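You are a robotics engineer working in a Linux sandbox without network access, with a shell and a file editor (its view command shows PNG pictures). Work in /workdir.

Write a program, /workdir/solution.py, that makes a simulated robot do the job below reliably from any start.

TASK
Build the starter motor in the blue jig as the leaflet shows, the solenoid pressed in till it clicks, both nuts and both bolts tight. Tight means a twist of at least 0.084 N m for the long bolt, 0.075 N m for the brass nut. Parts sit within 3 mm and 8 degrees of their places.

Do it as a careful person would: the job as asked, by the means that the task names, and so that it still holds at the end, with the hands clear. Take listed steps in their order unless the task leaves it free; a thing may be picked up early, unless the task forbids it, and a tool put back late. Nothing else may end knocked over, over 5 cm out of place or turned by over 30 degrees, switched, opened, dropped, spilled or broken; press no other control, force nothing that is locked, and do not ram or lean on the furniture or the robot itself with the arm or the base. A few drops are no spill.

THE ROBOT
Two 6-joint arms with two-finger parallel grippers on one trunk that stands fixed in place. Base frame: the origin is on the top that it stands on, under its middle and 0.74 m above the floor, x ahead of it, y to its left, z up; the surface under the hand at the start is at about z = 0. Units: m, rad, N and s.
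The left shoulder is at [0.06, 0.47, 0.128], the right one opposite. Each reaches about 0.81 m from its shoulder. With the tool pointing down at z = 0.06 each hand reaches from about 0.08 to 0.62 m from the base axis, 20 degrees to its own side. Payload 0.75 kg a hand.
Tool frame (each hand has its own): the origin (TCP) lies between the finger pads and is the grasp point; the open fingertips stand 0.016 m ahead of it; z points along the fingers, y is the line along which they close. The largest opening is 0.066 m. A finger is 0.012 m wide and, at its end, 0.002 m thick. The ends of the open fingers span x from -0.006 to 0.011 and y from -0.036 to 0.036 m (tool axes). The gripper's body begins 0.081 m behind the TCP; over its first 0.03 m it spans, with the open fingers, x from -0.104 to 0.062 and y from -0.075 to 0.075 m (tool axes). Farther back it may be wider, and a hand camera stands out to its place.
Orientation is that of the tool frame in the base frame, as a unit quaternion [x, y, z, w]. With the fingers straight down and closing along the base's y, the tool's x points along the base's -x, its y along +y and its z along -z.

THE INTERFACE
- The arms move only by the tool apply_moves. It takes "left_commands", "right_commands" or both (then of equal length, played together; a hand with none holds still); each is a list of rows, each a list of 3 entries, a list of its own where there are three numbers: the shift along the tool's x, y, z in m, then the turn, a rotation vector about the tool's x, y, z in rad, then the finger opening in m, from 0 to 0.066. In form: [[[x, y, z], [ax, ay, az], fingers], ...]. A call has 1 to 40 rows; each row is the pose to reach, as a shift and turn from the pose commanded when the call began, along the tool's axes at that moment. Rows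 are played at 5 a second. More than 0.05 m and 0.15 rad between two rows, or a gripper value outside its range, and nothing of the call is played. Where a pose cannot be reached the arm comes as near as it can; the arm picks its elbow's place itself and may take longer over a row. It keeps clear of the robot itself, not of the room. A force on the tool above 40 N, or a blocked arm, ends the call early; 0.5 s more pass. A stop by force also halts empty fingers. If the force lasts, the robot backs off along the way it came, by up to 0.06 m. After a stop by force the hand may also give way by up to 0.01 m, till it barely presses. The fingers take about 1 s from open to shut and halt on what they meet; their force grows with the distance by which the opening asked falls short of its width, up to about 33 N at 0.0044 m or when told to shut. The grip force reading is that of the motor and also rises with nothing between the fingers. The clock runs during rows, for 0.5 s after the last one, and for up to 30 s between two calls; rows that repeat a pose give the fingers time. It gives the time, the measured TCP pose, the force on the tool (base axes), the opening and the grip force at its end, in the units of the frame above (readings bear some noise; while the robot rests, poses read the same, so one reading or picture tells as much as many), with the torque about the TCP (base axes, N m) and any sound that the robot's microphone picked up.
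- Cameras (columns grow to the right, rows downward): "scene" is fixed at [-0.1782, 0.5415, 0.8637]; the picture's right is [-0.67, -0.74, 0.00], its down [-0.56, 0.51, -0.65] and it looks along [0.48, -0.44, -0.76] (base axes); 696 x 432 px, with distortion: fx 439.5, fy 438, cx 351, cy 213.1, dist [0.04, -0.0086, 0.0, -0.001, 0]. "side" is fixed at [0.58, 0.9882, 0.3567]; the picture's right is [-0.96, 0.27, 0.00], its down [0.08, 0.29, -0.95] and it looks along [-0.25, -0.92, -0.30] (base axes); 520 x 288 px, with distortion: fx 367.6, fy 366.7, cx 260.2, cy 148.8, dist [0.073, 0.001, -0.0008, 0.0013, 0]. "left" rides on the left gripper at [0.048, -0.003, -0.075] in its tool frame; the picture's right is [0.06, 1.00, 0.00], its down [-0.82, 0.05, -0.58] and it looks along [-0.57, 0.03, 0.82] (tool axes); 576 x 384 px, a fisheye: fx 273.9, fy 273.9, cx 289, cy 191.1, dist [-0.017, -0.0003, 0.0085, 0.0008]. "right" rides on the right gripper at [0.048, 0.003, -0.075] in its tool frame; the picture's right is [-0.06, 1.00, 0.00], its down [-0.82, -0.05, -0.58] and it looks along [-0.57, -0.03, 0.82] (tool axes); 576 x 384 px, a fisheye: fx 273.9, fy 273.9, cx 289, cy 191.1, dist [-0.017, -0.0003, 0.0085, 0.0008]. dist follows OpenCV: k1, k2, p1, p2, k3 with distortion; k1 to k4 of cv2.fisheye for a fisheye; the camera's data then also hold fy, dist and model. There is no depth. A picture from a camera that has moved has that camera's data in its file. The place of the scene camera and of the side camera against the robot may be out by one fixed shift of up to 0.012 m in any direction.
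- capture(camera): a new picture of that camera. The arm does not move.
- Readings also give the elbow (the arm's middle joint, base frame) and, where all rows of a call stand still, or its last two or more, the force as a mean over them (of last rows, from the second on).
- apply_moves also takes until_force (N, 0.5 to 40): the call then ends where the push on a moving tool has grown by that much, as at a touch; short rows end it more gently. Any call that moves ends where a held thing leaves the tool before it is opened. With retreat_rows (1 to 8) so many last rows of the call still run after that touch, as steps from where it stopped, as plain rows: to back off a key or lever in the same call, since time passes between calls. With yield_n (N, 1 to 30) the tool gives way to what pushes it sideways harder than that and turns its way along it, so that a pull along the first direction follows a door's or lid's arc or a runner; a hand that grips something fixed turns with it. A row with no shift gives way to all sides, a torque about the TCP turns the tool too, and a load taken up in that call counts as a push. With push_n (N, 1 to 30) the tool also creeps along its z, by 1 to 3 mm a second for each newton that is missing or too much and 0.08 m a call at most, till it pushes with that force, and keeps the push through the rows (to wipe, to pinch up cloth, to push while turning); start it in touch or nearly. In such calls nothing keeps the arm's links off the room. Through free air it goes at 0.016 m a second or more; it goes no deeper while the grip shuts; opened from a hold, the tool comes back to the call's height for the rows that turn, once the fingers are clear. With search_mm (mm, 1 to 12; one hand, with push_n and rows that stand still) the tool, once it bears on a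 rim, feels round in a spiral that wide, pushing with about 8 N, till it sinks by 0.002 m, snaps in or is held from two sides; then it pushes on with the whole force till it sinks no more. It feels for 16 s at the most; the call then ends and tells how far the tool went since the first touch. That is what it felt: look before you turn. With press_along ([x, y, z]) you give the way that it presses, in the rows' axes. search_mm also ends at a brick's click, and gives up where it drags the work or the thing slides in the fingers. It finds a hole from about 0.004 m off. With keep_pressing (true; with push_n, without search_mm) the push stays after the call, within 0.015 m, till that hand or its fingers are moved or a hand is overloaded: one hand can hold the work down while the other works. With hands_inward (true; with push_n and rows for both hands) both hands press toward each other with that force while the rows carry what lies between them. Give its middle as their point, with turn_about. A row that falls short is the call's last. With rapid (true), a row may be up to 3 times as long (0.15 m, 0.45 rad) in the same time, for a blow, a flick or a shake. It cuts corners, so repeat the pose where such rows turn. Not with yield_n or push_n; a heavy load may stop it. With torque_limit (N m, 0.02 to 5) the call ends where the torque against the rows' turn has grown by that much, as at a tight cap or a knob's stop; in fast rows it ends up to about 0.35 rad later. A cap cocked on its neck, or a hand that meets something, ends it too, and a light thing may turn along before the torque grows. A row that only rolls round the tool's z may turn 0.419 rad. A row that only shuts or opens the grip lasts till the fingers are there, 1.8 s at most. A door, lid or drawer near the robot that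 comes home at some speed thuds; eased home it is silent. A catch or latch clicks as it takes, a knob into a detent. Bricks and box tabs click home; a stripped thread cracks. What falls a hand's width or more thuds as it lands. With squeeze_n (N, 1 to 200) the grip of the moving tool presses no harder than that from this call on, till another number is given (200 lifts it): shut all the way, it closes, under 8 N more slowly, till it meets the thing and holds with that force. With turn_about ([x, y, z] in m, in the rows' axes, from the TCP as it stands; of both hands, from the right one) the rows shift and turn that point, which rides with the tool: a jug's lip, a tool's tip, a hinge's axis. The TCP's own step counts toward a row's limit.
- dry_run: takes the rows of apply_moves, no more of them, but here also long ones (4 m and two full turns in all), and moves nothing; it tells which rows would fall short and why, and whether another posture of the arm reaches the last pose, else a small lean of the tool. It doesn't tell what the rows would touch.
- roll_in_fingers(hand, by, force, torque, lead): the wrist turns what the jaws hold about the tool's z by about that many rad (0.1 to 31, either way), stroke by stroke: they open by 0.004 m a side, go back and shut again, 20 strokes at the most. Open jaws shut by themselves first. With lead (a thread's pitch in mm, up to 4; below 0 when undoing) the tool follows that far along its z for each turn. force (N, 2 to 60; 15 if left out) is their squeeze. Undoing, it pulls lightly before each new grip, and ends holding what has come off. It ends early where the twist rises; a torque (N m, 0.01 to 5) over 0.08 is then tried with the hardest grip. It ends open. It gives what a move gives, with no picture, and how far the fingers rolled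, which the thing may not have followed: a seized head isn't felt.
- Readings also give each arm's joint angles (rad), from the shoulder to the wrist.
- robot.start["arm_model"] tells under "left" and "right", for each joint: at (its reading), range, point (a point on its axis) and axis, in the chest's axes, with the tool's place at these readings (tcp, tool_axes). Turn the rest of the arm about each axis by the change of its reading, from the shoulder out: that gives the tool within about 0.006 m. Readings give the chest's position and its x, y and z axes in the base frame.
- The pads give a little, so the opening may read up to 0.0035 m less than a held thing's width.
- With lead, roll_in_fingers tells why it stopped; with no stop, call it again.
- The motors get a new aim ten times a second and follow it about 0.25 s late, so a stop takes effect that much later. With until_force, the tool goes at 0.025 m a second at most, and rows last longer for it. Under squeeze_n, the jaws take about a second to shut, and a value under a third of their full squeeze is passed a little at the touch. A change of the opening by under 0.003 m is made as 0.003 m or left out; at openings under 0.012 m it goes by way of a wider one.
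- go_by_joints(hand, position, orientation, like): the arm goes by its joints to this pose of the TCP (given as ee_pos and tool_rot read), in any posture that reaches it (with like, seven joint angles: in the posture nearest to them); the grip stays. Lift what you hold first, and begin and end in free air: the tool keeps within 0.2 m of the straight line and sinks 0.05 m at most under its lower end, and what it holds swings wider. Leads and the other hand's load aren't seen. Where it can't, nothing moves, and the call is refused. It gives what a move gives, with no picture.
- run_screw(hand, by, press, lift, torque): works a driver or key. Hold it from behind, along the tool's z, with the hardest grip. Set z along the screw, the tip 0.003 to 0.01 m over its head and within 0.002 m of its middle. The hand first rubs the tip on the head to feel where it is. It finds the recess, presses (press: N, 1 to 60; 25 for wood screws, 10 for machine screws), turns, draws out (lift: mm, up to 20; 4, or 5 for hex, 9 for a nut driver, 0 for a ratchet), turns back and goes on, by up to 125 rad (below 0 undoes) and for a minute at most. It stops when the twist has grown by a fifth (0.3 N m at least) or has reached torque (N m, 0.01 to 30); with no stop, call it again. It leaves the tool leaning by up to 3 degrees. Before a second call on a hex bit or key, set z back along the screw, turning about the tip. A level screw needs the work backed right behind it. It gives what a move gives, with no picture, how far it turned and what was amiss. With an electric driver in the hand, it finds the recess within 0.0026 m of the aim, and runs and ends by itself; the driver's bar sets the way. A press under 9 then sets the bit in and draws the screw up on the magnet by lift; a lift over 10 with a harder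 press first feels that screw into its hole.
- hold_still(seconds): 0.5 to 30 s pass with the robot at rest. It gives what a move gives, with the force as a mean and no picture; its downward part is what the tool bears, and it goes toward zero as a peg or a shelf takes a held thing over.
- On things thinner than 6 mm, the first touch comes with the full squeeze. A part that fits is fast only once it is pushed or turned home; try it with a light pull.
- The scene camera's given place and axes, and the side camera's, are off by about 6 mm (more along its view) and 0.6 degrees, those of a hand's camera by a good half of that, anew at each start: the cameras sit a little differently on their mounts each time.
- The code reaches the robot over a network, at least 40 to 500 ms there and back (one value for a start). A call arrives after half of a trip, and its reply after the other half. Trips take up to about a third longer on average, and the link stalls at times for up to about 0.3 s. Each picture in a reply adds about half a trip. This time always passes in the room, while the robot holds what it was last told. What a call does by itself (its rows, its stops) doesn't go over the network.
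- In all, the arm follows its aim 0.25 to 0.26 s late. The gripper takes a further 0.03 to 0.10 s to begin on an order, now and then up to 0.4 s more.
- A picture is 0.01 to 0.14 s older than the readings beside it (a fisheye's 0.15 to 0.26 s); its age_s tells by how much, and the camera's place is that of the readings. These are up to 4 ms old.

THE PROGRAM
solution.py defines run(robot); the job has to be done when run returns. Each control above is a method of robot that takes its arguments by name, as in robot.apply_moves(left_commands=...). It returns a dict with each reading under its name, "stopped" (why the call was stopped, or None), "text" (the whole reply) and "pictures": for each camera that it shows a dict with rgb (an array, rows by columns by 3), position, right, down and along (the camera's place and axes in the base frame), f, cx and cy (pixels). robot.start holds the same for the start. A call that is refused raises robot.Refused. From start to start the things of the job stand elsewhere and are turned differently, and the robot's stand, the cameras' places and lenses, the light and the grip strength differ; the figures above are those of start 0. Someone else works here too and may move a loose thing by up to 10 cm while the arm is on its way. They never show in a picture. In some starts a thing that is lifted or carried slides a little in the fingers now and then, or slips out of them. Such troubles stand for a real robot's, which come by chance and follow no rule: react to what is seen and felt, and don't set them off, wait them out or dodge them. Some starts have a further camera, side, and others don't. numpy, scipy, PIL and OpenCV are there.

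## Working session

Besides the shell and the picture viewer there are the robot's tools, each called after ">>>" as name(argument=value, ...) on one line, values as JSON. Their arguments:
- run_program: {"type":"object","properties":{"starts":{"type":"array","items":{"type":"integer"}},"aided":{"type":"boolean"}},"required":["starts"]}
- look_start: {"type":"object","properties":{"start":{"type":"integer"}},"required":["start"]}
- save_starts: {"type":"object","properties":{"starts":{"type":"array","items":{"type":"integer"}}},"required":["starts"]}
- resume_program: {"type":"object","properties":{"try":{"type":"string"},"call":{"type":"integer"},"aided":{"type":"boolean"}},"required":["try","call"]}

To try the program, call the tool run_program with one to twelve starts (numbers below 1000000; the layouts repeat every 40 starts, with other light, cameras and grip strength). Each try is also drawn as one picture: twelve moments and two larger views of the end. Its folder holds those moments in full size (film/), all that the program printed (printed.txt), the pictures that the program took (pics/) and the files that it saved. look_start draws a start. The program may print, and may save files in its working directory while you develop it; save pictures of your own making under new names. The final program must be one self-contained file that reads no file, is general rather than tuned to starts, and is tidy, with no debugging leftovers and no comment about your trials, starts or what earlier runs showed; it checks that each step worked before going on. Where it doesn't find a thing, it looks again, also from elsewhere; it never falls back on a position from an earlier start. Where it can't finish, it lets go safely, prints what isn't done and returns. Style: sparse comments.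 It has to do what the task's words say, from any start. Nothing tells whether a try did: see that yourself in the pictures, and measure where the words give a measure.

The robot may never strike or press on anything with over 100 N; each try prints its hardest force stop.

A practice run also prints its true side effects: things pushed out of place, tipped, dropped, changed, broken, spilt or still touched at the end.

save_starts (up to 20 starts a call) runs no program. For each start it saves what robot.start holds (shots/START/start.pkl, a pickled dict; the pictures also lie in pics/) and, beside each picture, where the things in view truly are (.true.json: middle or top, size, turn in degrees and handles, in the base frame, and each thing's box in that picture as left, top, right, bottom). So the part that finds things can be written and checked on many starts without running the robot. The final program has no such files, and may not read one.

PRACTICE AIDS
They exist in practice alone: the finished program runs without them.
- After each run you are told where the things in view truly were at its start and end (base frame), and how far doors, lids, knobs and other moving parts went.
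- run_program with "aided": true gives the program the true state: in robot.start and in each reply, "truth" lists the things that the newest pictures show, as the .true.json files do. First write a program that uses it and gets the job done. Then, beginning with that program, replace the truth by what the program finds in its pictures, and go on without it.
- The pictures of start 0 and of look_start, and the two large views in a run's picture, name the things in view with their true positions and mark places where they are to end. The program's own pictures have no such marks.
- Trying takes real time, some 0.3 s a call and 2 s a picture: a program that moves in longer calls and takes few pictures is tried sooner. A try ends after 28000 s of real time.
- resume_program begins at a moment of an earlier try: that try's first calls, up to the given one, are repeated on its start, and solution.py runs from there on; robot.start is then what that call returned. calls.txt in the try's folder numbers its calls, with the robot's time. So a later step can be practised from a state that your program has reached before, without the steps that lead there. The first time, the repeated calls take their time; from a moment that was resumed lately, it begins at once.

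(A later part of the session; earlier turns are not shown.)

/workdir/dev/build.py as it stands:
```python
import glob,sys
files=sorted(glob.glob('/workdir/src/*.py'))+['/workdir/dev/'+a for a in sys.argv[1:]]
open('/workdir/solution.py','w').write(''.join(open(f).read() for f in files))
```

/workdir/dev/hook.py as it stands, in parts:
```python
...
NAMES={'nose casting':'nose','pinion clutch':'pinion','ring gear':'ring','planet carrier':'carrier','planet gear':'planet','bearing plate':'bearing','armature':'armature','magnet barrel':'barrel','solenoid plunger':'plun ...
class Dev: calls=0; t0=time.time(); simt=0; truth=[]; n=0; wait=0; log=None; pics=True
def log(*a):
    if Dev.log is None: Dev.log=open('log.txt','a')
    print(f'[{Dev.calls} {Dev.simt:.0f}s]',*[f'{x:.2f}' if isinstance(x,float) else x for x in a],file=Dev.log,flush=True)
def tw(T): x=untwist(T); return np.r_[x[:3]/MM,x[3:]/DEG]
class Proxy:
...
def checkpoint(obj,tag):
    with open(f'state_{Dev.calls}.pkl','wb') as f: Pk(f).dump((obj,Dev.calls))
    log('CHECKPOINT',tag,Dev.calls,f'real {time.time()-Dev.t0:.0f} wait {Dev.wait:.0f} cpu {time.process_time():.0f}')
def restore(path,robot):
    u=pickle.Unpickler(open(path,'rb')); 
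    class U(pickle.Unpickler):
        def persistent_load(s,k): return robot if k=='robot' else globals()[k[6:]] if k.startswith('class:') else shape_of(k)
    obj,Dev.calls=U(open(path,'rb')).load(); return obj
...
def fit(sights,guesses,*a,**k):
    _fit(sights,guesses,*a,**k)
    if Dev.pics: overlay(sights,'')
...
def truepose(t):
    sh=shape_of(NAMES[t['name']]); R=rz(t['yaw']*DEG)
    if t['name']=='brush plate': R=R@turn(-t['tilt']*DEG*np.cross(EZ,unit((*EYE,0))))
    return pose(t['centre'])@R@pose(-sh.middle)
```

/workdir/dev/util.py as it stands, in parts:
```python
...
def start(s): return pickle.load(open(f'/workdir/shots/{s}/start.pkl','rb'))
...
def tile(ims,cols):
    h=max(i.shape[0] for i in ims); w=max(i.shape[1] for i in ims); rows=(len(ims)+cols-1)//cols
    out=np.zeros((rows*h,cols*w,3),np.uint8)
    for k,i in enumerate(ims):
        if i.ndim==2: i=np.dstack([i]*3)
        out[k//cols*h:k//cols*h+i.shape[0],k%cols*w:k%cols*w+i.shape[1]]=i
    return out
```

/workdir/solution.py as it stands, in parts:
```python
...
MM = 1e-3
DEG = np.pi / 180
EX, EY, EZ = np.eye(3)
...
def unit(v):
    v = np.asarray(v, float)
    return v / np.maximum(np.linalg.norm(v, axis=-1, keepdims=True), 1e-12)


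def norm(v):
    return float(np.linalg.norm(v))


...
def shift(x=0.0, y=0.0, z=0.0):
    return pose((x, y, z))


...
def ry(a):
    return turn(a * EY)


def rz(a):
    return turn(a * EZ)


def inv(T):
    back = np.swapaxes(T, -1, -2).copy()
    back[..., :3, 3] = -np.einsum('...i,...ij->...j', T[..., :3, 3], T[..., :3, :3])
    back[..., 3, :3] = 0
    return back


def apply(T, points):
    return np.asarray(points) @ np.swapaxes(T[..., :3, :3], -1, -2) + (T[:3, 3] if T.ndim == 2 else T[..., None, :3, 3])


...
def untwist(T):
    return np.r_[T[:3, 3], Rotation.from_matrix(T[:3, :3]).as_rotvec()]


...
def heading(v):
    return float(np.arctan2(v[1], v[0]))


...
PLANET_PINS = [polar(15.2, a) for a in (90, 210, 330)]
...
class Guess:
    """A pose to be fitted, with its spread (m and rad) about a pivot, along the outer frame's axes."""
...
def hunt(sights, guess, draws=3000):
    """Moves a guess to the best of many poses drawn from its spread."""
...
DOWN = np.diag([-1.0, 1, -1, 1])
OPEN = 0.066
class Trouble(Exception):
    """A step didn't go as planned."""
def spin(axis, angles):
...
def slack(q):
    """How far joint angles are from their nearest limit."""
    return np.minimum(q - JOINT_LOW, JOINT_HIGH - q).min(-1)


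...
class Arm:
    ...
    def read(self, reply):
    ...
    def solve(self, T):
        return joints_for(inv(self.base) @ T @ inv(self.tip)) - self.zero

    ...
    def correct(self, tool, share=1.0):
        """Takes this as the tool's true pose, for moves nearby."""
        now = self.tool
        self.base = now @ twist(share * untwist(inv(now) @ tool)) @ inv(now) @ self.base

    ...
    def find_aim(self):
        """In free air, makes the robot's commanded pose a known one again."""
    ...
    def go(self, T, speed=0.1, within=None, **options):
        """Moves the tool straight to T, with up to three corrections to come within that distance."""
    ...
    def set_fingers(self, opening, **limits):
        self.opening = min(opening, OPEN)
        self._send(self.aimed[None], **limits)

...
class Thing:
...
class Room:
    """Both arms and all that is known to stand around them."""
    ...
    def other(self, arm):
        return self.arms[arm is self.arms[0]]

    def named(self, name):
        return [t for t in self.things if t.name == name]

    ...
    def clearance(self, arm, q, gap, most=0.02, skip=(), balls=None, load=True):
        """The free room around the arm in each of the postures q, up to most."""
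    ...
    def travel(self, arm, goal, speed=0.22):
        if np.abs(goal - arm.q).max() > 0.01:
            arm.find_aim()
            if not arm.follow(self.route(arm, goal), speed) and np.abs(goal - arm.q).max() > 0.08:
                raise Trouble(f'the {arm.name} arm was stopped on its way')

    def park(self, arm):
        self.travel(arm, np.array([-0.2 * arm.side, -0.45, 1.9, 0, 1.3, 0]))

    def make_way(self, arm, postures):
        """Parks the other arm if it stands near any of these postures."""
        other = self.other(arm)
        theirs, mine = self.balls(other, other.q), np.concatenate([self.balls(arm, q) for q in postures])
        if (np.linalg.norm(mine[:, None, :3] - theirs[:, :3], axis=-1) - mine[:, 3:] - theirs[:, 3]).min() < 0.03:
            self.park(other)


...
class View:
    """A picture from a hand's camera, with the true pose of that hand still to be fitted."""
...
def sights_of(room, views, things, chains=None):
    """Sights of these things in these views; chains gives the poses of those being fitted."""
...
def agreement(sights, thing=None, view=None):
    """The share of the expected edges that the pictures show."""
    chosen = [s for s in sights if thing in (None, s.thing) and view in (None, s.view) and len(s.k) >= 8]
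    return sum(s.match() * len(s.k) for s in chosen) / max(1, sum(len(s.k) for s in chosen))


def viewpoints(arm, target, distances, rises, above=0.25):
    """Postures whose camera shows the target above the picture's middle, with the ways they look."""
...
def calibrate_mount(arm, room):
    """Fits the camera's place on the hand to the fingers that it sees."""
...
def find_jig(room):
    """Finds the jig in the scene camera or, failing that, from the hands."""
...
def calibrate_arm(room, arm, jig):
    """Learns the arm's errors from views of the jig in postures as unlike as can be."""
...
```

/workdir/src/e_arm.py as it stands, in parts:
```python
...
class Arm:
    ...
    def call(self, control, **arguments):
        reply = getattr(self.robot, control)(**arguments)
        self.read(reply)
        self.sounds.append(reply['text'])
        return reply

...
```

```bash
cd /workdir; cat runs/013_start10/log.txt
```

```text
[7 6s] mount [ 50.4  -3.5 -75.2]
[12 10s] mount [ 44.7   2.1 -68.9]
[15 14s] jig [321.7 -22.8   0.   -0.   -0.  -90.1]
[17 18s] learn left [ 2.4 -4.5 -3.  -1.4 -1.2 -0.4] -> [ 0.4 -0.7  0.2 -0.2 -0.1 -0. ]
[19 24s] learn left [-1.1  2.  -2.  -0.3  0.3  0. ] -> [-0.1 -0.3 -0.7 -0.1  0.1  0. ]
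[21 27s] learn left [ 1.7  2.3  0.8  0.7 -0.   0.3] -> [ 0.6  1.8  0.3  0.5 -0.1  0.2]
[24 36s] learn left [ 0.6  1.4 -1.5 -0.2  0.   0.4] -> [ 0.6  0.4 -0.5 -0.  -0.1  0.1]
[24 36s] [-0.6 -0.1  0.1  0.6 -2.  -0.8] [-5.6  8.5  1.1 -0.   0.  -0. ] [ 1.4  0.1 -1.6 -0.   0.  -0. ]
[27 47s] learn right [ 1.7  3.1 -2.2 -2.1  0.8  2. ] -> [-0.3 -0.4 -0.2 -0.1  0.1  0. ]
[29 53s] learn right [ 4.2  0.9  3.   0.7  0.3 -0.2] -> [-0.2  0.5  0.1  0.1  0.1  0. ]
[32 64s] learn right [ 0.8  2.1  0.4 -0.1 -0.3  0.3] -> [ 0.7  0.6 -0.1  0.1 -0.2  0.1]
[34 73s] learn right [ 0.3  2.7 -1.   0.2  0.1 -0.1] -> [-0.3  0.9 -0.4  0.1  0.1 -0.1]
[34 73s] [-0.2 -0.2 -0.3  1.1  2.6  1.8] [ 5.5  4.5 -0.9  0.   0.  -0. ] [ 1.2  0.8 -0.7  0.   0.   0. ]
[38 78s] read [-0.2 -0.2 -1.4  0.1 -0.   0. ] seen [-0.1 -0.2 -2.1  0.2  0.1 -0.1] aim [  0.5   0.2 -13.9] giv [ 0.2  0.3 -0.  -0.   0.1 -0. ]
[41 80s] read [ 0.1  0.4 -0.3 -0.1  0.   0. ] seen [ 0.1  0.4 -1.  -0.   0.2 -0.1] aim [ 0.7  0.9 -6. ] giv [-0.   0.4 -0.2 -0.   0.1 -0. ]
[44 83s] read [ 0.   0.4  0.4  0.1 -0.   0. ] seen [ 0.1  0.4  0.   0.1  0.1 -0.1] aim [  0.7   0.2 -15.2] giv [ 0.1  0.5  0.1 -0.   0.1 -0. ]
[47 86s] read [ 0.1  0.3 -0.7  0.  -0.   0. ] seen [ 0.1  0.5 -1.3  0.1  0.2 -0.1] aim [  0.6   0.1 -15.4] giv [ 0.2  0.6  0.1 -0.   0.1 -0. ]
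[50 89s] read [ 0.   0.4  0.  -0.   0.   0. ] seen [-0.   0.3 -0.6  0.1  0.1 -0.1] aim [  0.7  -0.  -15.3] giv [ 0.1  0.4 -0.  -0.   0.1 -0. ]
[53 92s] read [-0.4  0.1  0.2  0.  -0.   0. ] seen [-0.2 -0.  -0.6  0.1  0.1 -0.1] aim [ 0.3  0.6 -5.7] giv [ 0.1  0.4 -0.2 -0.1  0.1 -0.1]
[56 95s] read [-0.1  0.5  1.1 -0.1  0.   0. ] seen [-0.1  0.6  0.6  0.   0.2 -0.1] aim [ 1.4  0.4 -6. ] giv [ 0.   0.2 -0.   0.   0.1 -0.1]
[59 98s] read [ 0.9 -0.1  0.7  0.   0.3  0. ] seen [ 0.9 -0.2  0.1  0.2  0.4 -0.1] aim [  1.2  -0.2 -15.6] giv [-0.   0.3  0.  -0.1  0.1 -0.1]
[62 101s] read [-0.   0.4 -1.3 -0.1  0.   0. ] seen [ 0.1  0.4 -2.2 -0.   0.2 -0.1] aim [ 0.3  0.6 -6.3] giv [-0.   0.6 -0.2 -0.   0.1 -0.1]
[65 104s] read [ 0.1  0.1 -1.   0.  -0.  -0. ] seen [ 0.2  0.2 -1.9  0.1  0.2 -0.2] aim [  0.5  -0.1 -15.4] giv [ 0.1  0.   0.7  0.1  0.  -0.1]
[66 107s] CHECKPOINT calibrated 66 real 69 wait 67 cpu 3
```

```bash
cd /workdir; ls runs/013_start10/ov | head -20; cat > dev/ov.py <<'E'
import sys,glob,cv2,numpy as np
# usage: ov.py run cols scale crop(x0,y0,x1,y1 or -) prefixes...
run,cols,sc,crop=sys.argv[1],int(sys.argv[2]),float(sys.argv[3]),sys.argv[4]
d=sorted(glob.glob(f'/workdir/runs/{run}*'))[0]; fs=sorted(glob.glob(d+'/ov/*.jpg'),key=lambda f:int(f.split('_')[-1].split('.')[0])); ims=[]
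for p in sys.argv[5:]:
    c=[f for f in fs if int(f.split('/')[-1][:4])==int(p)]
    if not c: print('none',p); continue
    im=cv2.imread(c[-1])
    for k in range(0,im.shape[1],1152):
        x=im[:,k:k+1152]
        if crop!='-': a=list(map(int,crop.split(','))); x=x[a[1]:a[3],a[0]:a[2]]
        x=cv2.resize(x,None,fx=sc,fy=sc,interpolation=cv2.INTER_AREA if sc<1 else cv2.INTER_CUBIC); cv2.putText(x,p,(3,14),0,0.5,(0,255,255),1); ims.append(x)
h=max(i.shape[0] for i in ims); w=max(i.shape[1] for i in ims); out=np.zeros((-(-len(ims)//cols)*h,cols*w,3),np.uint8)
for k,i in enumerate(ims): out[k//cols*h:k//cols*h+i.shape[0],k%cols*w:k%cols*w+i.shape[1]]=i
cv2.imwrite('/workdir/tmp/o.png',out)
E
python3 dev/ov.py 013 2 0.6 100,50,1050,650 11 21
```

```text
0006_1.jpg
0011_2.jpg
0015_3.jpg
0017_4.jpg
0019_5.jpg
0021_6.jpg
0024_7.jpg
0027_8.jpg
0029_9.jpg
0032_10.jpg
0034_11.jpg
0038_12.jpg
0041_13.jpg
0044_14.jpg
0047_15.jpg
0050_16.jpg
0053_17.jpg
0056_18.jpg
0059_19.jpg
0062_20.jpg
```

View /workdir/tmp/o.png

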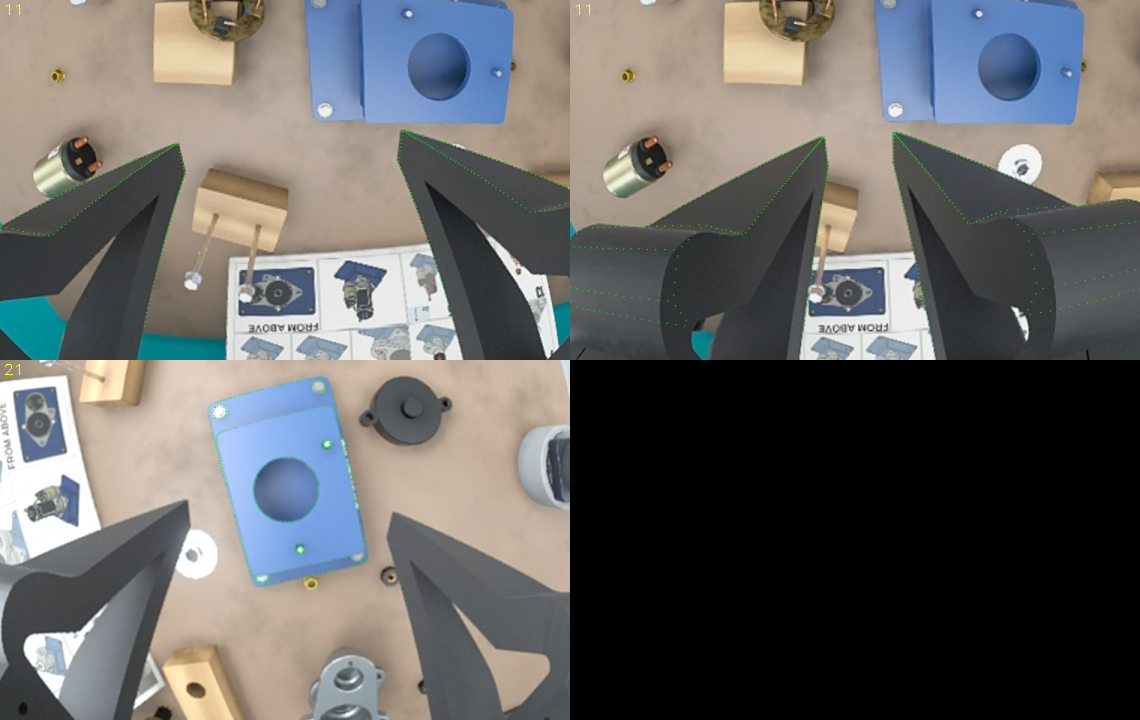

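```bash
cd /workdir; cat > src/h_plan.py <<'E'


# ---------------------------------------------------------------- choosing grasps

PAD, TIP, BACK = 0.0023, 0.016, 0.055
AZIMUTHS = np.arange(0, 360, 15)
TILTS = (0, 10, 20, 30, 40, 50, 60, 75, 90)


class Pinch:
    """A band of a part (mm) for the fingers to close on, along its y turned by one of these angles."""

    def __init__(self, low, high, width, at=(0, 0), angles=AZIMUTHS, tilt=90, cost=0.0):
        self.low, self.high, self.width, self.at = low * MM, high * MM, width * MM, np.array(at) * MM
        self.angles, self.tilt, self.cost = angles, tilt, cost

    def tool(self, tilt, flip):
        along = np.clip((self.high - self.low) / 2, 0.003, 0.008)
        height = self.low + along * np.cos(tilt) + 0.0053 * abs(np.sin(tilt))
        return shift(*self.at, min(height, self.high)) @ rz(flip) @ ry(tilt) @ DOWN @ shift(-PAD, 0, along - TIP)


class Part:
    def __init__(self, weight, pinches, keyed=False, stands=True):
        self.weight, self.keyed, self.stands = weight, keyed, stands
        kinds = [(pinch, tilt, flip) for pinch in pinches for flip in ((0, np.pi) if pinch.at.any() else (0,))
                 for tilt in sorted({*TILTS, *np.negative(TILTS)}) if abs(tilt) <= pinch.tilt]
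        self.pinches = [kind[0] for kind in kinds]
        self.tools = spin(2, AZIMUTHS * DEG)[:, None] @ [pinch.tool(tilt * DEG, flip) for pinch, tilt, flip in kinds]
        self.widths = np.tile([pinch.width for pinch in self.pinches], (len(AZIMUTHS), 1))
        self.merit = np.array([np.where(np.isin(AZIMUTHS, pinch.angles), -pinch.cost - abs(tilt) / 50, -np.inf)
                               for pinch, tilt, _ in kinds]).T


SIXTHS = range(0, 360, 60)
PARTS = {
    'nose': Part(3, [Pinch(55, 66.6, 18.3, (0, 39.6), [270], 30), Pinch(55, 66.6, 6.1, (0, 33.5), [45, 60, 75, 90, 105, 120, 135], 30, 0.3)], keyed=True),
    'pinion': Part(2, [Pinch(63, 76, 25.8), Pinch(42, 56, 39.2, cost=0.5)]),
    'ring': Part(0.5, [Pinch(15, 25, 60, tilt=40)]),
    'carrier': Part(1, [Pinch(66.5, 76, 32.1, (-7.6, 0), [90, 210, 330], 50), Pinch(56, 65, 43.8, cost=0.5)], stands=False),
    'planet': Part(0.2, [Pinch(5, 12, 18, tilt=40)]),
    'bearing': Part(0.3, [Pinch(3.5, 10.5, 21, tilt=40)]),
    'armature': Part(4, [Pinch(91, 107, 27.8), Pinch(52, 70, 44.4, cost=0.5)], stands=False),
    'barrel': Part(3, [Pinch(73, 90, 2.5, (0, 31.3), tilt=40)]),
    'plunger': Part(1, [Pinch(29, 44, 21.8)]),
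    'solenoid': Part(3, [Pinch(48, 66, 51.2), Pinch(33, 50, 51.2, cost=0.2)], keyed=True),
    'brushes': Part(0.5, [Pinch(3, 11.6, 55.6, angles=[45, 135, 225, 315], tilt=50)], keyed=True),
    'cover': Part(0.7, [Pinch(27, 37.5, 20.2, tilt=50)], keyed=True),
    'nut': Part(0.1, [Pinch(3, 9, 11, angles=SIXTHS, tilt=40)]),
    'bolt': Part(0.2, [Pinch(127.5, 134, 10.4, angles=SIXTHS, tilt=50)], stands=False),
}


def reachable(arm, tools, rise):
    """How easily the arm reaches these tool poses and those behind and above them; -inf if not at all."""
    q = arm.solve(np.array([tools, tools @ shift(z=-BACK), shift(z=rise) @ tools]))
    reach = slack(q).min(0)
    return np.where((reach > 0.03) & (np.abs(q - q[0]).max((0, -1)) < 0.9), np.minimum(reach / 0.25, 1), -np.inf)


def rate(room, arm, tools, widths, rise, ways, skip=(), wanted=True):
    """Rates tool poses, each with the first of the (height, spare opening) ways that leaves the hand room."""
    score = np.where(wanted, reachable(arm, tools, rise), -np.inf)
    roomy, chosen = np.full(score.shape, -np.inf), np.zeros((*score.shape, 2))
    for height, spare, cost in ways:
        for width in np.unique(widths):
            k = np.isfinite(score) & (widths == width) & (roomy < 1 - cost)
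            if k.any():
                free = np.full(k.sum(), 0.004)
                for back, gap, passed in ((0, spare, skip), (0.015, spare, skip), (0.035, spare, skip), (BACK, spare, skip)):
                    live = free > 0
                    if live.any():
                        q = arm.solve(shift(z=height) @ tools[k][live] @ shift(z=-back))
                        free[live] = np.minimum(free[live], room.clearance(
                            arm, q, min(width + gap, OPEN), 0.004, passed, np.zeros((0, 4)), load=False))
                merit = np.where(free > 0.0003, free / 0.004 - cost, -np.inf)
                chosen[k] = np.where((merit > roomy[k])[:, None], (height, spare), chosen[k])
                roomy[k] = np.maximum(roomy[k], merit)
    return score + roomy, chosen


PICKING = ((0, 0.02, 0), (0, 0.012, 0.2), (0, 0.007, 0.6))


def releases(drop):
    return [(height, 0.006, height / 0.012) for height in np.arange(0, drop + 1e-6, 0.003)]


class Seat:
    """Where a part goes: its pose, the heights at which to line it up, and how far it may slide home alone."""

    def __init__(self, T, gates, drop=0.0):
        self.T, self.gates, self.drop = T, gates, drop


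def rate_picks(room, arm, thing, rise=0.03):
    part = PARTS[thing.name]
    return rate(room, arm, thing.T @ part.tools, part.widths, rise, PICKING, wanted=np.isfinite(part.merit))


def rate_seat(room, arm, thing, seat):
    part = PARTS[thing.name]
    score = rate(room, arm, seat.T @ part.tools, part.widths, seat.gates[0], releases(seat.drop), [thing],
                 np.isfinite(part.merit) | (not part.keyed))[0]
    return score if part.keyed else np.broadcast_to(score.max(0), score.shape)
E
cat > src/i_skills.py <<'E'


# ---------------------------------------------------------------- handling parts

class Fitter:
    def __init__(self, room):
        self.room = room

    def fixed(self):
        return [t for t in self.room.things if (t.seated or t.name == 'jig') and not t.covered]

    def watch(self, arm, target, postures):
        """Brings the other hand's camera to where it sees the target from another side."""
        room, watcher = self.room, self.room.other(arm)
        q, frames = viewpoints(watcher, target, [0.17, 0.21, 0.26], [15, 30, 45, 60], 0.15)
        balls = np.concatenate([room.balls(arm, posture) for posture in postures])
        eye = arm.frames(postures[-1])[-1] @ arm.mount
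        score = 1.5 * np.linalg.norm(np.cross(frames[:, :3, 2], unit(target - eye[:3, 3])), axis=1)
        score += np.minimum(slack(q) / 0.2, 1) - 8 * np.linalg.norm(frames[:, :3, 3] - target, axis=1)
        score += 0.6 * (np.abs(q - watcher.q).max(1) < 0.25) - np.abs(frames[:, 2, 2] + 0.5)
        for k in np.array_split(np.argsort(-score), len(q) // 25 + 1):
            k = k[room.clearance(watcher, q[k], OPEN, 0.03, balls=balls) > 0.025] if len(k) else k
            if len(k):
                watcher.set_fingers(OPEN)
                return room.travel(watcher, q[k[0]])
        room.make_way(arm, postures)

    def locate(self, arm, thing, doubt):
        """Fits a loose thing in the hand's camera; tells how well the picture agrees."""
        view = View(arm)
        guess = Guess(thing.T, (doubt, doubt, 0.001), (0.02, 0.02, 0.04 + 15 * doubt), thing.shape.middle)
        sights = sights_of(self.room, [view], [thing], {thing: [guess]})
        hunt(sights, guess)
        fit(sights, [guess, view.tool], (3, 2, 1.5, 1, 0.7))
        log('locate', thing.name, tw(guess.T @ inv(thing.T))[3:], tw(inv(thing.T) @ guess.T)[:3], 'tool', tw(inv(arm.tool) @ view.tool.T), agreement(sights))
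        thing.T = guess.T
        arm.correct(view.tool.T)
        return agreement(sights)

    def take(self, arm, thing, grasp, width, spare, rise):
        room = self.room
        arm.base = arm.fitted
        before = arm.solve(thing.T @ grasp @ shift(z=-BACK))
        room.make_way(arm, [before, arm.solve(thing.T @ grasp)])
        arm.set_fingers(width + spare)
        room.travel(arm, before)
        self.locate(arm, thing, 0.005)
        arm.go(thing.T @ grasp @ shift(z=-0.028), 0.08, 0.0015)
        self.locate(arm, thing, 0.0015)
        arm.go(thing.T @ grasp, 0.04, 0.001)
        log('at grasp', tw(inv(thing.T @ grasp) @ arm.tool), arm.force)
        arm.set_fingers(0)
        log('gap', arm.gap / MM, width / MM, arm.squeeze, tw(inv(thing.T @ grasp) @ arm.tool))
        if not -0.006 < arm.gap - width < 0.004:
            raise Trouble(f'the fingers missed the {thing.name}')
        arm.held, arm.grip, arm.load = thing, inv(grasp), PARTS[thing.name].weight
        arm.doubt += 1
        above = shift(z=rise) @ arm.tool
        arm.go(above, 0.06)
        log('lifted', (arm.tool - above)[:3, 3] / MM, arm.force, arm.gap / MM)
        self.look_held(arm, [View(arm)], 0.002, 0.08, [])

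    def look_held(self, arm, views, place, angle, fixed):
        """Fits the held part, and the hands against the fixed things."""
        thing = arm.held
        grip = Guess(arm.grip, place, angle, apply(inv(arm.grip), (PAD, 0, 0.01)))
        sights = sights_of(self.room, views, [thing, *fixed], {thing: [views[0].tool, grip]})
        for view in views:
            hunt([s for s in sights if s.view is view and s.thing is not thing], view.tool)
        hunt(sights, grip)
        fit(sights, [grip, *(view.tool for view in views)], (2.5, 2, 1.5, 1, 0.7))
        log('held', thing.name, tw(inv(arm.grip) @ grip.T), *[f'{agreement(sights, thing, v):.2f}/{agreement([s for s in sights if s.thing is not thing], None, v):.2f}' for v in views], 'tool', tw(inv(arm.tool) @ views[0].tool.T))
        arm.grip = grip.T
        for view in views if fixed else ():
            view.arm.correct(view.tool.T)

    def lower(self, arm, target):
        """Lowers the held part to the target in light steps; tells how far short it ended."""
        goal = target @ inv(arm.grip)
        while True:
            left = arm.tool[2, 3] - goal[2, 3]
            height = left - left / np.ceil(max(left, 0.001) / 0.012)
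            arm.go(shift(z=height) @ goal, 0.04, free=False)
            short = arm.tool[2, 3] - goal[2, 3] - height
            log('  lower', height / MM, (arm.tool @ arm.grip - shift(z=height) @ target)[:3, 3] / MM, arm.force, arm.gap / MM)
            if short > 0.004 or height < 1e-4:
                return height + short

    def insert(self, arm, seat):
        room, thing = self.room, arm.held
        arm.base = arm.fitted
        yaws = np.zeros(1) if PARTS[thing.name].keyed else np.arange(48) * np.pi / 24
        goals = seat.T @ spin(2, yaws)
        score, ways = rate(room, arm, goals @ inv(arm.grip), np.full(len(yaws), arm.width), seat.gates[0], releases(seat.drop))
        log('insert', score.max(), ways[score.argmax()] / MM)
        if not np.isfinite(score.max()):
            raise Trouble(f"the {thing.name} can't be brought to its place in this grip")
        goal, (height, spare) = goals[score.argmax()], ways[score.argmax()]
        postures = [arm.solve(shift(z=z) @ goal @ inv(arm.grip)) for z in (height, seat.gates[0])]
        self.watch(arm, goal[:3, 3] + (seat.gates[0] - 0.005) * EZ, [arm.q, *postures])
        room.travel(arm, arm.solve(shift(z=seat.gates[0] + 0.006) @ goal @ inv(arm.grip)))
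        for gate in seat.gates:
            target = shift(z=gate) @ goal
            if gate == seat.gates[0]:
                arm.go(target @ inv(arm.grip), 0.04, 0.002)
            elif self.lower(arm, target) > 0.004:
                log('STUCK')
                break
            for _ in range(3):
                self.look_held(arm, [View(arm), View(room.other(arm))], 0.001, 0.03, self.fixed())
                miss = untwist(inv(target) @ arm.tool @ arm.grip)
                log('  gate', gate / MM, miss[:3] / MM, miss[3:] / DEG)
                arm.go(target @ inv(arm.grip), 0.03, 0.001)
                if norm(miss[:2]) < 0.002 and norm(miss[3:5]) < 0.03:
                    break
        short = self.lower(arm, shift(z=height - 0.002 * (height == 0)) @ goal)
        self.look_held(arm, [View(arm), View(room.other(arm))], 0.001, 0.03, self.fixed())
        log('down', short / MM, tw(inv(goal) @ arm.tool @ arm.grip))
        self.let_go(arm, spare)
        thing.T = goal
        self.inspect(arm, thing, goal)

    def let_go(self, arm, spare):
        arm.load = 0.0
        arm.go(arm.tool, 0.03, free=False)
        arm.held.T = arm.tool @ arm.grip
        arm.set_fingers(arm.width + spare)
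        arm.held = None
        arm.go(arm.tool @ shift(z=-BACK), 0.08)

    def inspect(self, arm, thing, goal):
        views = [View(arm), View(self.room.other(arm))]
        guess = Guess(goal, (0.0015, 0.0015, 0.004), 0.04, thing.shape.middle)
        sights = sights_of(self.room, views, [thing, *self.fixed()], {thing: [guess]})
        for view in views:
            hunt([s for s in sights if s.view is view and s.thing is not thing], view.tool)
        hunt(sights, guess)
        fit(sights, [guess, *(view.tool for view in views)], (2.5, 2, 1.5, 1, 0.7))
        log('inspect', thing.name, tw(inv(goal) @ guess.T), *[agreement(sights, thing, v) for v in views])
        thing.T, thing.seated = guess.T, True

    def fit_part(self, thing, seat):
        room, part, best = self.room, PARTS[thing.name], (-np.inf,)
        for arm in room.arms:
            arm.base = arm.fitted
            picks, ways = rate_picks(room, arm, thing)
            if np.isfinite(picks).any():
                score = picks + part.merit + rate_seat(room, arm, thing, seat)
                k = np.unravel_index(score.argmax(), score.shape)
                log('plan', arm.name, np.isfinite(picks).sum(), np.isfinite(score).sum(), score.max(), k, part.merit[k], ways[k] / MM)
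                best = max(best, (score[k], arm, k, ways[k][1]), key=lambda entry: entry[0])
        if not np.isfinite(best[0]):
            raise Trouble(f'no grasp for the {thing.name}')
        _, arm, k, spare = best
        arm.width = part.widths[k]
        self.take(arm, thing, part.tools[k], part.widths[k], spare, 0.03)
        self.insert(arm, seat)
E
cat > dev/x4.py <<'E'

RESUME=None
STEPS=['nose','pinion','ring','carrier','planet','planet','planet','bearing','armature']
FIX={10:((0.48,0.24,0),(0.315,-0.225,0)),0:((0.49,0.34,0),(0.375,-0.135,0))}
def setup(robot):
    room=Room(robot); seen=robot.start['truth']
    for a in room.arms: a.find_aim()
    for a in room.arms: calibrate_mount(a,room)
    for a in room.arms: room.park(a)
    jig=find_jig(room); seen=seen+Dev.truth; room.things+=[jig,Thing('leaflet',shift(jig.T[0,3]+0.2,jig.T[1,3]))]; log('jig',tw(jig.T))
    for a in room.arms: calibrate_arm(room,a,jig); room.park(a)
    s=int(os.getcwd().split('start')[-1])%40
    import json,glob
    th={(t['name'],tuple(t['centre'])):t for f in glob.glob(f'/workdir/shots/{s}/pics/*.true.json') for t in json.load(open(f))['things']}
    for t in th.values(): room.things.append(Thing(NAMES[t['name']],truepose(t)))
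    b=room.named('bolt'); room.things.append(Thing('stand',shift(*(b[0].T+b[1].T)[:2,3]/2)@rz(heading(b[0].T[:3,3]-b[1].T[:3,3]))))
    for n,(x,y,a) in zip(('rack','pad'),FIX[s]): room.things.append(Thing(n,shift(x,y)@rz(a)))
    room.floor=0; f=Fitter(room); f.done=0
    return f
def seat_for(f,name):
    room=f.room; jig=room.named('jig')[0].T; N=jig@shift(z=0.0418)
    if name=='nose': return Seat(N,[0.02])
    if name=='pinion': return Seat(N@shift(z=-0.023),[0.097,0.06],0.024)
    if name=='ring': return Seat(N@shift(z=0.0535),[0.019])
    if name=='carrier': return Seat(N@shift(z=-0.0033),[0.09,0.066],0.024)
    if name=='planet':
        n=sum(t.seated for t in room.named('planet')); c=room.named('carrier')[0]
        return Seat(shift(*apply(c.T,np.r_[PLANET_PINS[n],64.7]*MM)),[0.022],0.009)
    if name=='bearing': return Seat(N@shift(z=0.0755),[0.009])
    if name=='armature': return Seat(N@shift(z=0.0615),[0.031])
def run(robot):
    robot=Proxy(robot)
    try:
        f=restore(RESUME,robot) if RESUME else setup(robot)
        while f.done<len(STEPS):
            checkpoint(f,STEPS[f.done]); name=STEPS[f.done]
            f.fit_part(next(t for t in f.room.named(name) if not t.seated),seat_for(f,name)); f.done+=1
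            if f.done>=STOP: break
        checkpoint(f,'end')
    except Exception: traceback.print_exc(file=sys.stdout)
STOP=3
E
python3 dev/build.py hook.py x4.py; cat > dev/p1.py <<'E'
exec(open('/workdir/solution.py').read())
os.chdir('/workdir/tmp'); Dev.log=sys.stdout
import json,glob
room=restore('/workdir/runs/013_start10/state_66.pkl',None)
th={(t['name'],tuple(t['centre'])):t for f in glob.glob(f'/workdir/shots/10/pics/*.true.json') for t in json.load(open(f))['things']}
for t in th.values(): room.things.append(Thing(NAMES[t['name']],truepose(t)))
room.floor=0; f=Fitter(room)
class Stop(Exception): pass
def take(*a): raise Stop
f.take=take
for name in STEPS:
    t0=time.time(); th=next(t for t in room.named(name) if not t.seated); seat=seat_for(f,name); print(name)
    try: f.fit_part(th,seat)
    except (Stop,Trouble) as e: print(e,time.time()-t0)
    th.T=seat.T; th.seated=True
E
python3 dev/p1.py
```

```text
nose
[66 0s] plan left 99 58 3.70 (np.int64(7), np.int64(17)) -0.30 [ 0. 20.]
 0.3779017925262451
pinion
[66 0s] plan left 196 106 2.35 (np.int64(6), np.int64(6)) -0.40 [ 0. 20.]
 3.3992624282836914
ring
[66 0s] plan left 115 93 3.00 (np.int64(23), np.int64(5)) -0.20 [ 0. 20.]
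 0.5605282783508301
carrier
[66 0s] plan left 316 185 2.35 (np.int64(6), np.int64(7)) -0.40 [ 0. 20.]
 2.5555942058563232
planet
[66 0s] plan left 143 104 2.53 (np.int64(5), np.int64(6)) -0.40 [ 0. 20.]
[66 0s] plan right 64 64 2.61 (np.int64(2), np.int64(3)) -0.20 [ 0. 20.]
 1.7754836082458496
planet
[66 0s] plan left 172 122 2.32 (np.int64(0), np.int64(3)) -0.20 [ 0. 20.]
[66 0s] plan right 53 53 2.61 (np.int64(15), np.int64(3)) -0.20 [ 0. 20.]
 1.521501064300537
planet
[66 0s] plan left 191 168 2.58 (np.int64(0), np.int64(6)) -0.40 [ 0. 20.]
 0.5199050903320312
bearing
[66 0s] plan left 34 34 3.29 (np.int64(20), np.int64(5)) -0.20 [ 0. 20.]
[66 0s] plan right 10 10 3.08 (np.int64(16), np.int64(3)) -0.20 [ 0. 20.]
 1.0680992603302002
armature
[66 0s] plan left 535 422 3.60 (np.int64(0), np.int64(6)) -0.40 [ 0. 20.]
 0.9324803352355957
```

>>> run_program(starts=[10], aided=true)

```text
start 10: the program ran to its end; ended at 133 s after 81 calls; force stops 0; side effects: none; picture: runs/014_start10/film.png
truly, at the start (base frame, m): nose casting middle [0.315, 0.212, 0.035], turned -102.0 degrees; pinion clutch middle [0.567, 0.224, 0.038], turned -176.0 degrees; ring gear middle [0.583, 0.362, 0.013], turned -61.0 degrees; planet carrier middle [0.252, 0.357, 0.038], turned 127.0 degrees; planet gear middle [0.239, 0.086, 0.006], turned -24.0 degrees; planet gear middle [0.184, 0.111, 0.006], turned 162.0 degrees; planet gear middle [0.206, 0.251, 0.006], turned 96.0 degrees; bearing plate middle [0.442, 0.015, 0.005], turned 166.0 degrees; armature middle [0.472, 0.42, 0.06], turned -100.0 degrees; magnet barrel middle [0.583, -0.402, 0.045], turned 69.0 degrees; solenoid plunger middle [0.224, -0.331, 0.022], turned -32.0 degrees; brush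 plate middle [0.252, -0.21, 0.016], turned -154.0 degrees; brush cover middle [0.19, -0.082, 0.02], turned -88.0 degrees; new solenoid middle [0.398, -0.414, 0.026], turned 106.0 degrees; long bolt middle [0.478, -0.195, 0.071], turned -111.0 degrees; long bolt middle [0.463, -0.236, 0.071], turned -111.0 degrees
truly, at the end (base frame, m): nose casting middle [0.324, -0.045, 0.079], turned -90.0 degrees; pinion clutch middle [0.574, 0.224, 0.038], turned -157.0 degrees; ring gear middle [0.583, 0.362, 0.013], turned -61.0 degrees; planet carrier middle [0.252, 0.357, 0.038], turned 127.0 degrees; planet gear middle [0.239, 0.086, 0.006], turned -24.0 degrees; planet gear middle [0.184, 0.111, 0.006], turned 162.0 degrees; planet gear middle [0.206, 0.251, 0.006], turned 96.0 degrees; bearing plate middle [0.442, 0.015, 0.005], turned 166.0 degrees; armature middle [0.472, 0.42, 0.06], turned -100.0 degrees; magnet barrel middle [0.583, -0.402, 0.045], turned 69.0 degrees; solenoid plunger middle [0.224, -0.331, 0.022], turned -32.0 degrees; brush plate middle [0.252, -0.21, 0.016], turned -154.0 degrees; brush cover middle [0.19, -0.082, 0.02], turned -88.0 degrees; new solenoid middle [0.398, -0.414, 0.026], turned 106.0 degrees; long bolt middle [0.478, -0.195, 0.071], turned -111.0 degrees; long bolt middle [0.463, -0.236, 0.071], turned -111.0 degrees
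Traceback (most recent call last):
  File "solution.py", line 1592, in run
    f.fit_part(next(t for t in f.room.named(name) if not t.seated),seat_for(f,name)); f.done+=1
    ~~~~~~~~~~^^^^^^^^^^^^^^^^^^^^^^^^^^^^^^^^^^^^^^^^^^^^^^^^^^^^^^^^^^^^^^^^^^^^^^
  File "solution.py", line 1494, in fit_part
    self.insert(arm, seat)
    ~~~~~~~~~~~^^^^^^^^^^^
  File "solution.py", line 1438, in insert
    room.travel(arm, arm.solve(shift(z=seat.gates[0] + 0.006) @ goal @ inv(arm.grip)))
    ~~~~~~~~~~~^^^^^^^^^^^^^^^^^^^^^^^^^^^^^^^^^^^^^^^^^^^^^^^^^^^^^^^^^^^^^^^^^^^^^^^
  File "solution.py", line 1079, in travel
    raise Trouble(f'the {arm.name} arm was stopped on its way')
<run_path>.Trouble: the left arm was stopped on its way
```

```bash
cd /workdir; grep -v learn runs/014_start10/log.txt
```

```text
[15 14s] jig [321.7 -22.8   0.   -0.   -0.  -90.1]
[35 76s] CHECKPOINT nose 35 real 47 wait 45 cpu 2
[35 76s] plan left 99 58 3.70 (np.int64(7), np.int64(24)) -0.30 [ 0. 20.]
[38 84s] locate nose [-0.   0.4  0.3] [-3.9 -2.6 -0. ] tool [ 0.4  1.2  0.2 -0.1  0.1 -0. ] 0.61
[41 86s] locate nose [ 0.1 -0.  -0.1] [-0.1  0.1  0.1] tool [-0.3  0.1  0.3 -0.  -0.   0. ] 0.59
[43 89s] at grasp [ 0.1 -0.4  0.5 -0.  -0.2 -0.2] [ 0.9 -0.8  0.2]
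[44 90s] gap 9.70 6.10 33.10 [-0.3 -0.1  0.6 -0.  -0.3 -0.3]
[45 91s] lifted [-0.1  1.6 -2. ] [ 0.8 -0.1 -8.1] 6.70
[46 91s] held nose [-0.9 -1.9 -2.5 -0.7  1.3 -3.5] 0.58/0.00 tool [ 0. -0.  0.  0.  0.  0.]
[46 91s] insert 2.00 [0. 6.]
[52 99s] held nose [ 0.1  0.1  0.2  0.1 -0.2 -0.1] 0.61/0.77 0.54/0.60 tool [-1.2 -1.1  1.  -0.4  0.2 -0.1]
[52 99s]   gate 20.00 [ 0.4 -0.1 -0.5] [ 0.6 -0.4 -0.1]
[57 104s]   lower 10.80 [0.5 0.3 0.8] [ 3.8 -6.6 -2.1] 6.70
[58 105s]   lower 0.00 [ 0.2 -1.   3. ] [ 4.6 -9.2  4.6] 6.70
[60 105s] held nose [-0.1 -0.2 -0.1 -0.2  0.1 -0.1] 0.64/0.76 0.56/0.61 tool [ 0.3 -0.1 -0.3  0.1 -0.   0.1]
[60 105s] down 2.78 [ 0.6  0.   1.2 -0.1 -0.2 -0.1]
[65 110s] inspect nose [ 0.5  0.1  1.1 -0.2 -0.1 -0. ] 0.61 0.59
[65 110s] CHECKPOINT pinion 65 real 75 wait 72 cpu 3
[65 110s] plan left 181 99 2.22 (np.int64(6), np.int64(6)) -0.40 [ 0. 20.]
[68 118s] locate pinion [-0.1  0.3 -1.2] [ 0.6 -3.9  0.1] tool [-0.7  0.1  1.2 -0.1 -0.1  0. ] 0.80
[73 122s] locate pinion [ 0.   0.1 -1.4] [ 0.  -0.1 -0.1] tool [-0.4 -0.1 -0.2 -0.  -0.  -0. ] 0.78
[75 125s] at grasp [ 0.3 -0.1 -0.8  0.1  0.   0.2] [-1.8  0.   2.7]
[76 126s] gap 25.50 25.80 32.90 [-0.1 -0.  -0.5  0.1 -0.1  0.1]
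[77 128s] lifted [-0.2 -1.3 -6.6] [ 2.2 -0.4 -7.1] 25.50
[78 128s] held pinion [-0.3  0.1 -0.1 -0.1  0.2 -0.9] 0.73/0.00 tool [0. 0. 0. 0. 0. 0.]
[78 128s] insert 0.59 [15.  6.]
[81 133s]   reply apply_moves stopped in row 4 (left hand): the held thing left the tool; the commanded pose is now the measured one stopped in row 4 (left hand): the held thing left the tool; the commanded pose is now the measured one
```

```bash
cd /workdir; python3 dev/ov.py 014 3 0.5 200,0,1000,600 52 65 73 78; tail -8 runs/014_start10/calls.txt; ls runs/014_start10/film; cat runs/014_start10/printed.txt | head
```

```text
74 124.5 s apply_moves
75 125.3 s apply_moves
76 126.5 s apply_moves
77 128.1 s apply_moves
78 128.1 s capture
79 129.3 s apply_moves
80 130.7 s apply_moves
81 133.0 s apply_moves
00_0s.png
01_12s.png
02_24s.png
03_32s.png
04_53s.png
05_64s.png
06_78s.png
07_89s.png
08_100s.png
09_106s.png
10_122s.png
11_133s.png
Traceback (most recent call last):
  File "solution.py", line 1592, in run
    f.fit_part(next(t for t in f.room.named(name) if not t.seated),seat_for(f,name)); f.done+=1
    ~~~~~~~~~~^^^^^^^^^^^^^^^^^^^^^^^^^^^^^^^^^^^^^^^^^^^^^^^^^^^^^^^^^^^^^^^^^^^^^^
  File "solution.py", line 1494, in fit_part
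    self.insert(arm, seat)
    ~~~~~~~~~~~^^^^^^^^^^^
  File "solution.py", line 1438, in insert
    room.travel(arm, arm.solve(shift(z=seat.gates[0] + 0.006) @ goal @ inv(arm.grip)))
    ~~~~~~~~~~~^^^^^^^^^^^^^^^^^^^^^^^^^^^^^^^^^^^^^^^^^^^^^^^^^^^^^^^^^^^^^^^^^^^^^^^
```

View /workdir/tmp/o.png

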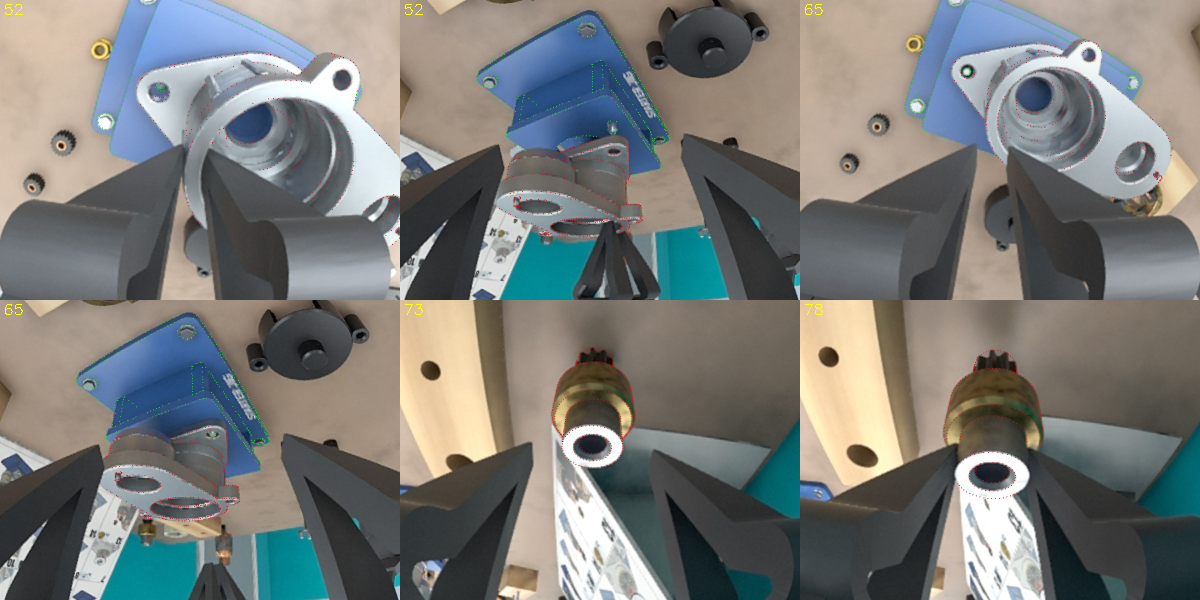

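View /workdir/runs/014_start10/film.png

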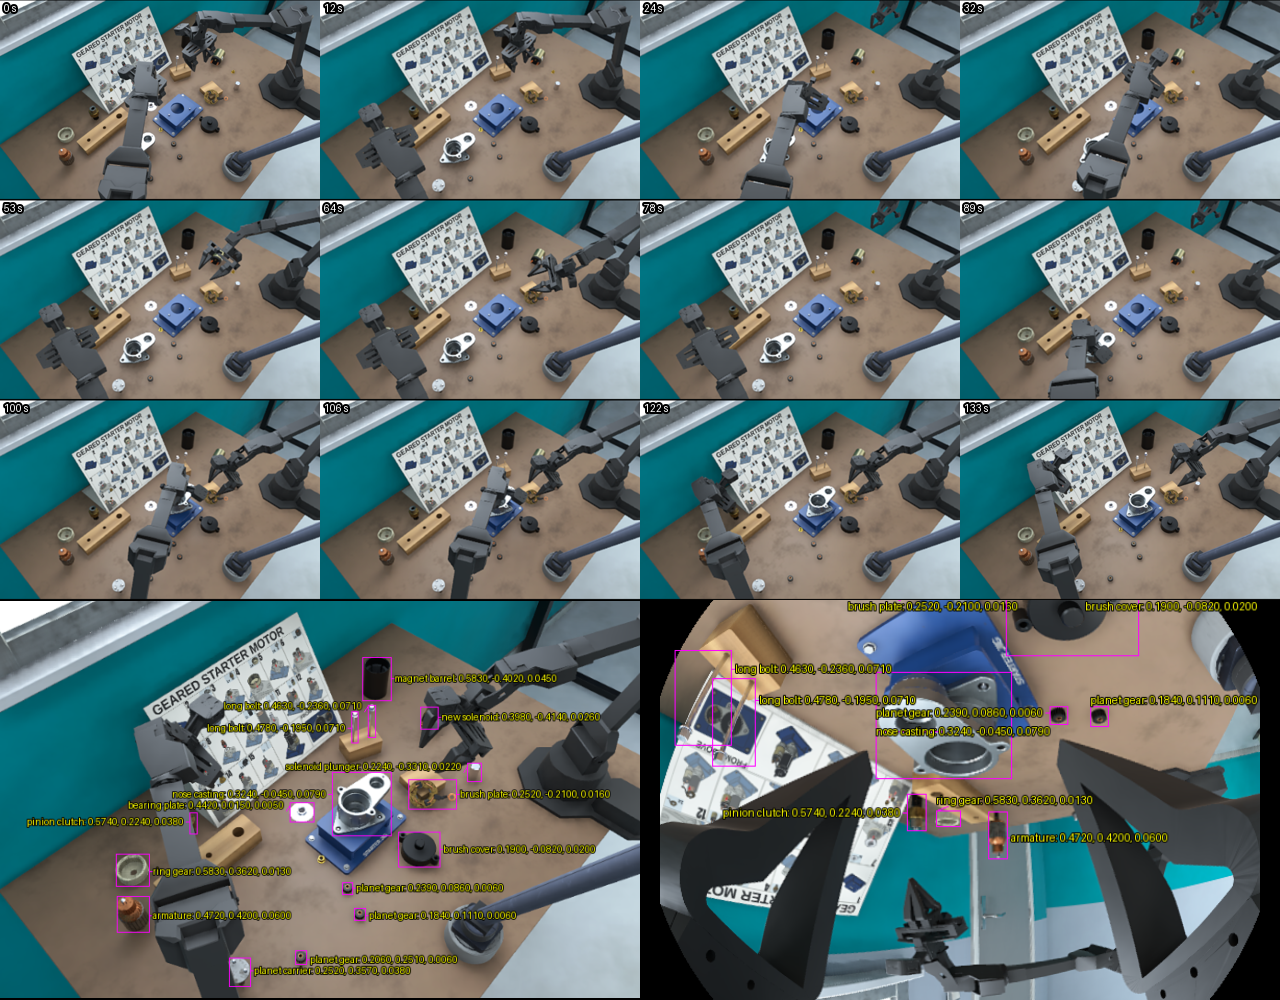

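```bash
cd /workdir; cat > dev/x5.py <<'E'

RESUME='/workdir/runs/014_start10/state_65.pkl'
_ins=Fitter.insert
def ins(self,arm,seat):
    for i in range(3):
        r=arm.call('hold_still',seconds=3); log('hold',arm.gap/MM,r['left_mean force'],[t['centre'] for t in Dev.truth if 'pinion' in t['name']]); self.look_held(arm,[View(arm)],0.002,0.05,[])
    for i in range(3):
        arm.go(shift(z=0.03)@arm.tool,0.1); r=arm.call('hold_still',seconds=0.6); log(r['left_mean force']); self.look_held(arm,[View(arm)],0.002,0.05,[])
    arm.go(shift(z=-0.03)@arm.tool,0.1); r=arm.call('hold_still',seconds=0.6); log(r['left_mean force'])
    _ins(self,arm,seat)
Fitter.insert=ins
E
python3 dev/build.py hook.py x4.py x5.py
```

```text
(no output)
```

>>> resume_program(try="014_start10", call=65, aided=true)

```text
start 10: the program ran to its end; ended at 263 s after 138 calls; force stops 0; side effects: none; picture: runs/015_start10/film.png
truly, at the start (base frame, m): nose casting middle [0.315, 0.212, 0.035], turned -102.0 degrees; pinion clutch middle [0.567, 0.224, 0.038], turned -176.0 degrees; ring gear middle [0.583, 0.362, 0.013], turned -61.0 degrees; planet carrier middle [0.252, 0.357, 0.038], turned 127.0 degrees; planet gear middle [0.239, 0.086, 0.006], turned -24.0 degrees; planet gear middle [0.184, 0.111, 0.006], turned 162.0 degrees; planet gear middle [0.206, 0.251, 0.006], turned 96.0 degrees; bearing plate middle [0.442, 0.015, 0.005], turned 166.0 degrees; armature middle [0.472, 0.42, 0.06], turned -100.0 degrees; magnet barrel middle [0.583, -0.402, 0.045], turned 69.0 degrees; solenoid plunger middle [0.224, -0.331, 0.022], turned -32.0 degrees; brush plate middle [0.252, -0.21, 0.016], turned -154.0 degrees; brush cover middle [0.19, -0.082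, 0.02], turned -88.0 degrees; new solenoid middle [0.398, -0.414, 0.026], turned 106.0 degrees; long bolt middle [0.478, -0.195, 0.071], turned -111.0 degrees; long bolt middle [0.463, -0.236, 0.071], turned -111.0 degrees
truly, at the end (base frame, m): nose casting middle [0.324, -0.045, 0.079], turned -90.0 degrees; pinion clutch middle [0.571, 0.222, 0.038], turned -170.0 degrees; ring gear middle [0.326, -0.031, 0.111], turned 99.0 degrees; planet carrier middle [0.252, 0.357, 0.038], turned 127.0 degrees; planet gear middle [0.239, 0.086, 0.006], turned -24.0 degrees; planet gear middle [0.184, 0.111, 0.006], turned 162.0 degrees; planet gear middle [0.206, 0.251, 0.006], turned 96.0 degrees; bearing plate middle [0.442, 0.015, 0.005], turned 166.0 degrees; armature middle [0.472, 0.42, 0.06], turned -100.0 degrees; magnet barrel middle [0.583, -0.402, 0.045], turned 69.0 degrees; solenoid plunger middle [0.224, -0.331, 0.022], turned -32.0 degrees; brush plate middle [0.252, -0.21, 0.016], turned -154.0 degrees; brush cover middle [0.19, -0.082, 0.02], turned -88.0 degrees; new solenoid middle [0.398, -0.414, 0.026], turned 106.0 degrees; long bolt middle [0.478, -0.195, 0.071], turned -111.0 degrees; long bolt middle [0.463, -0.236, 0.071], turned -111.0 degrees
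```

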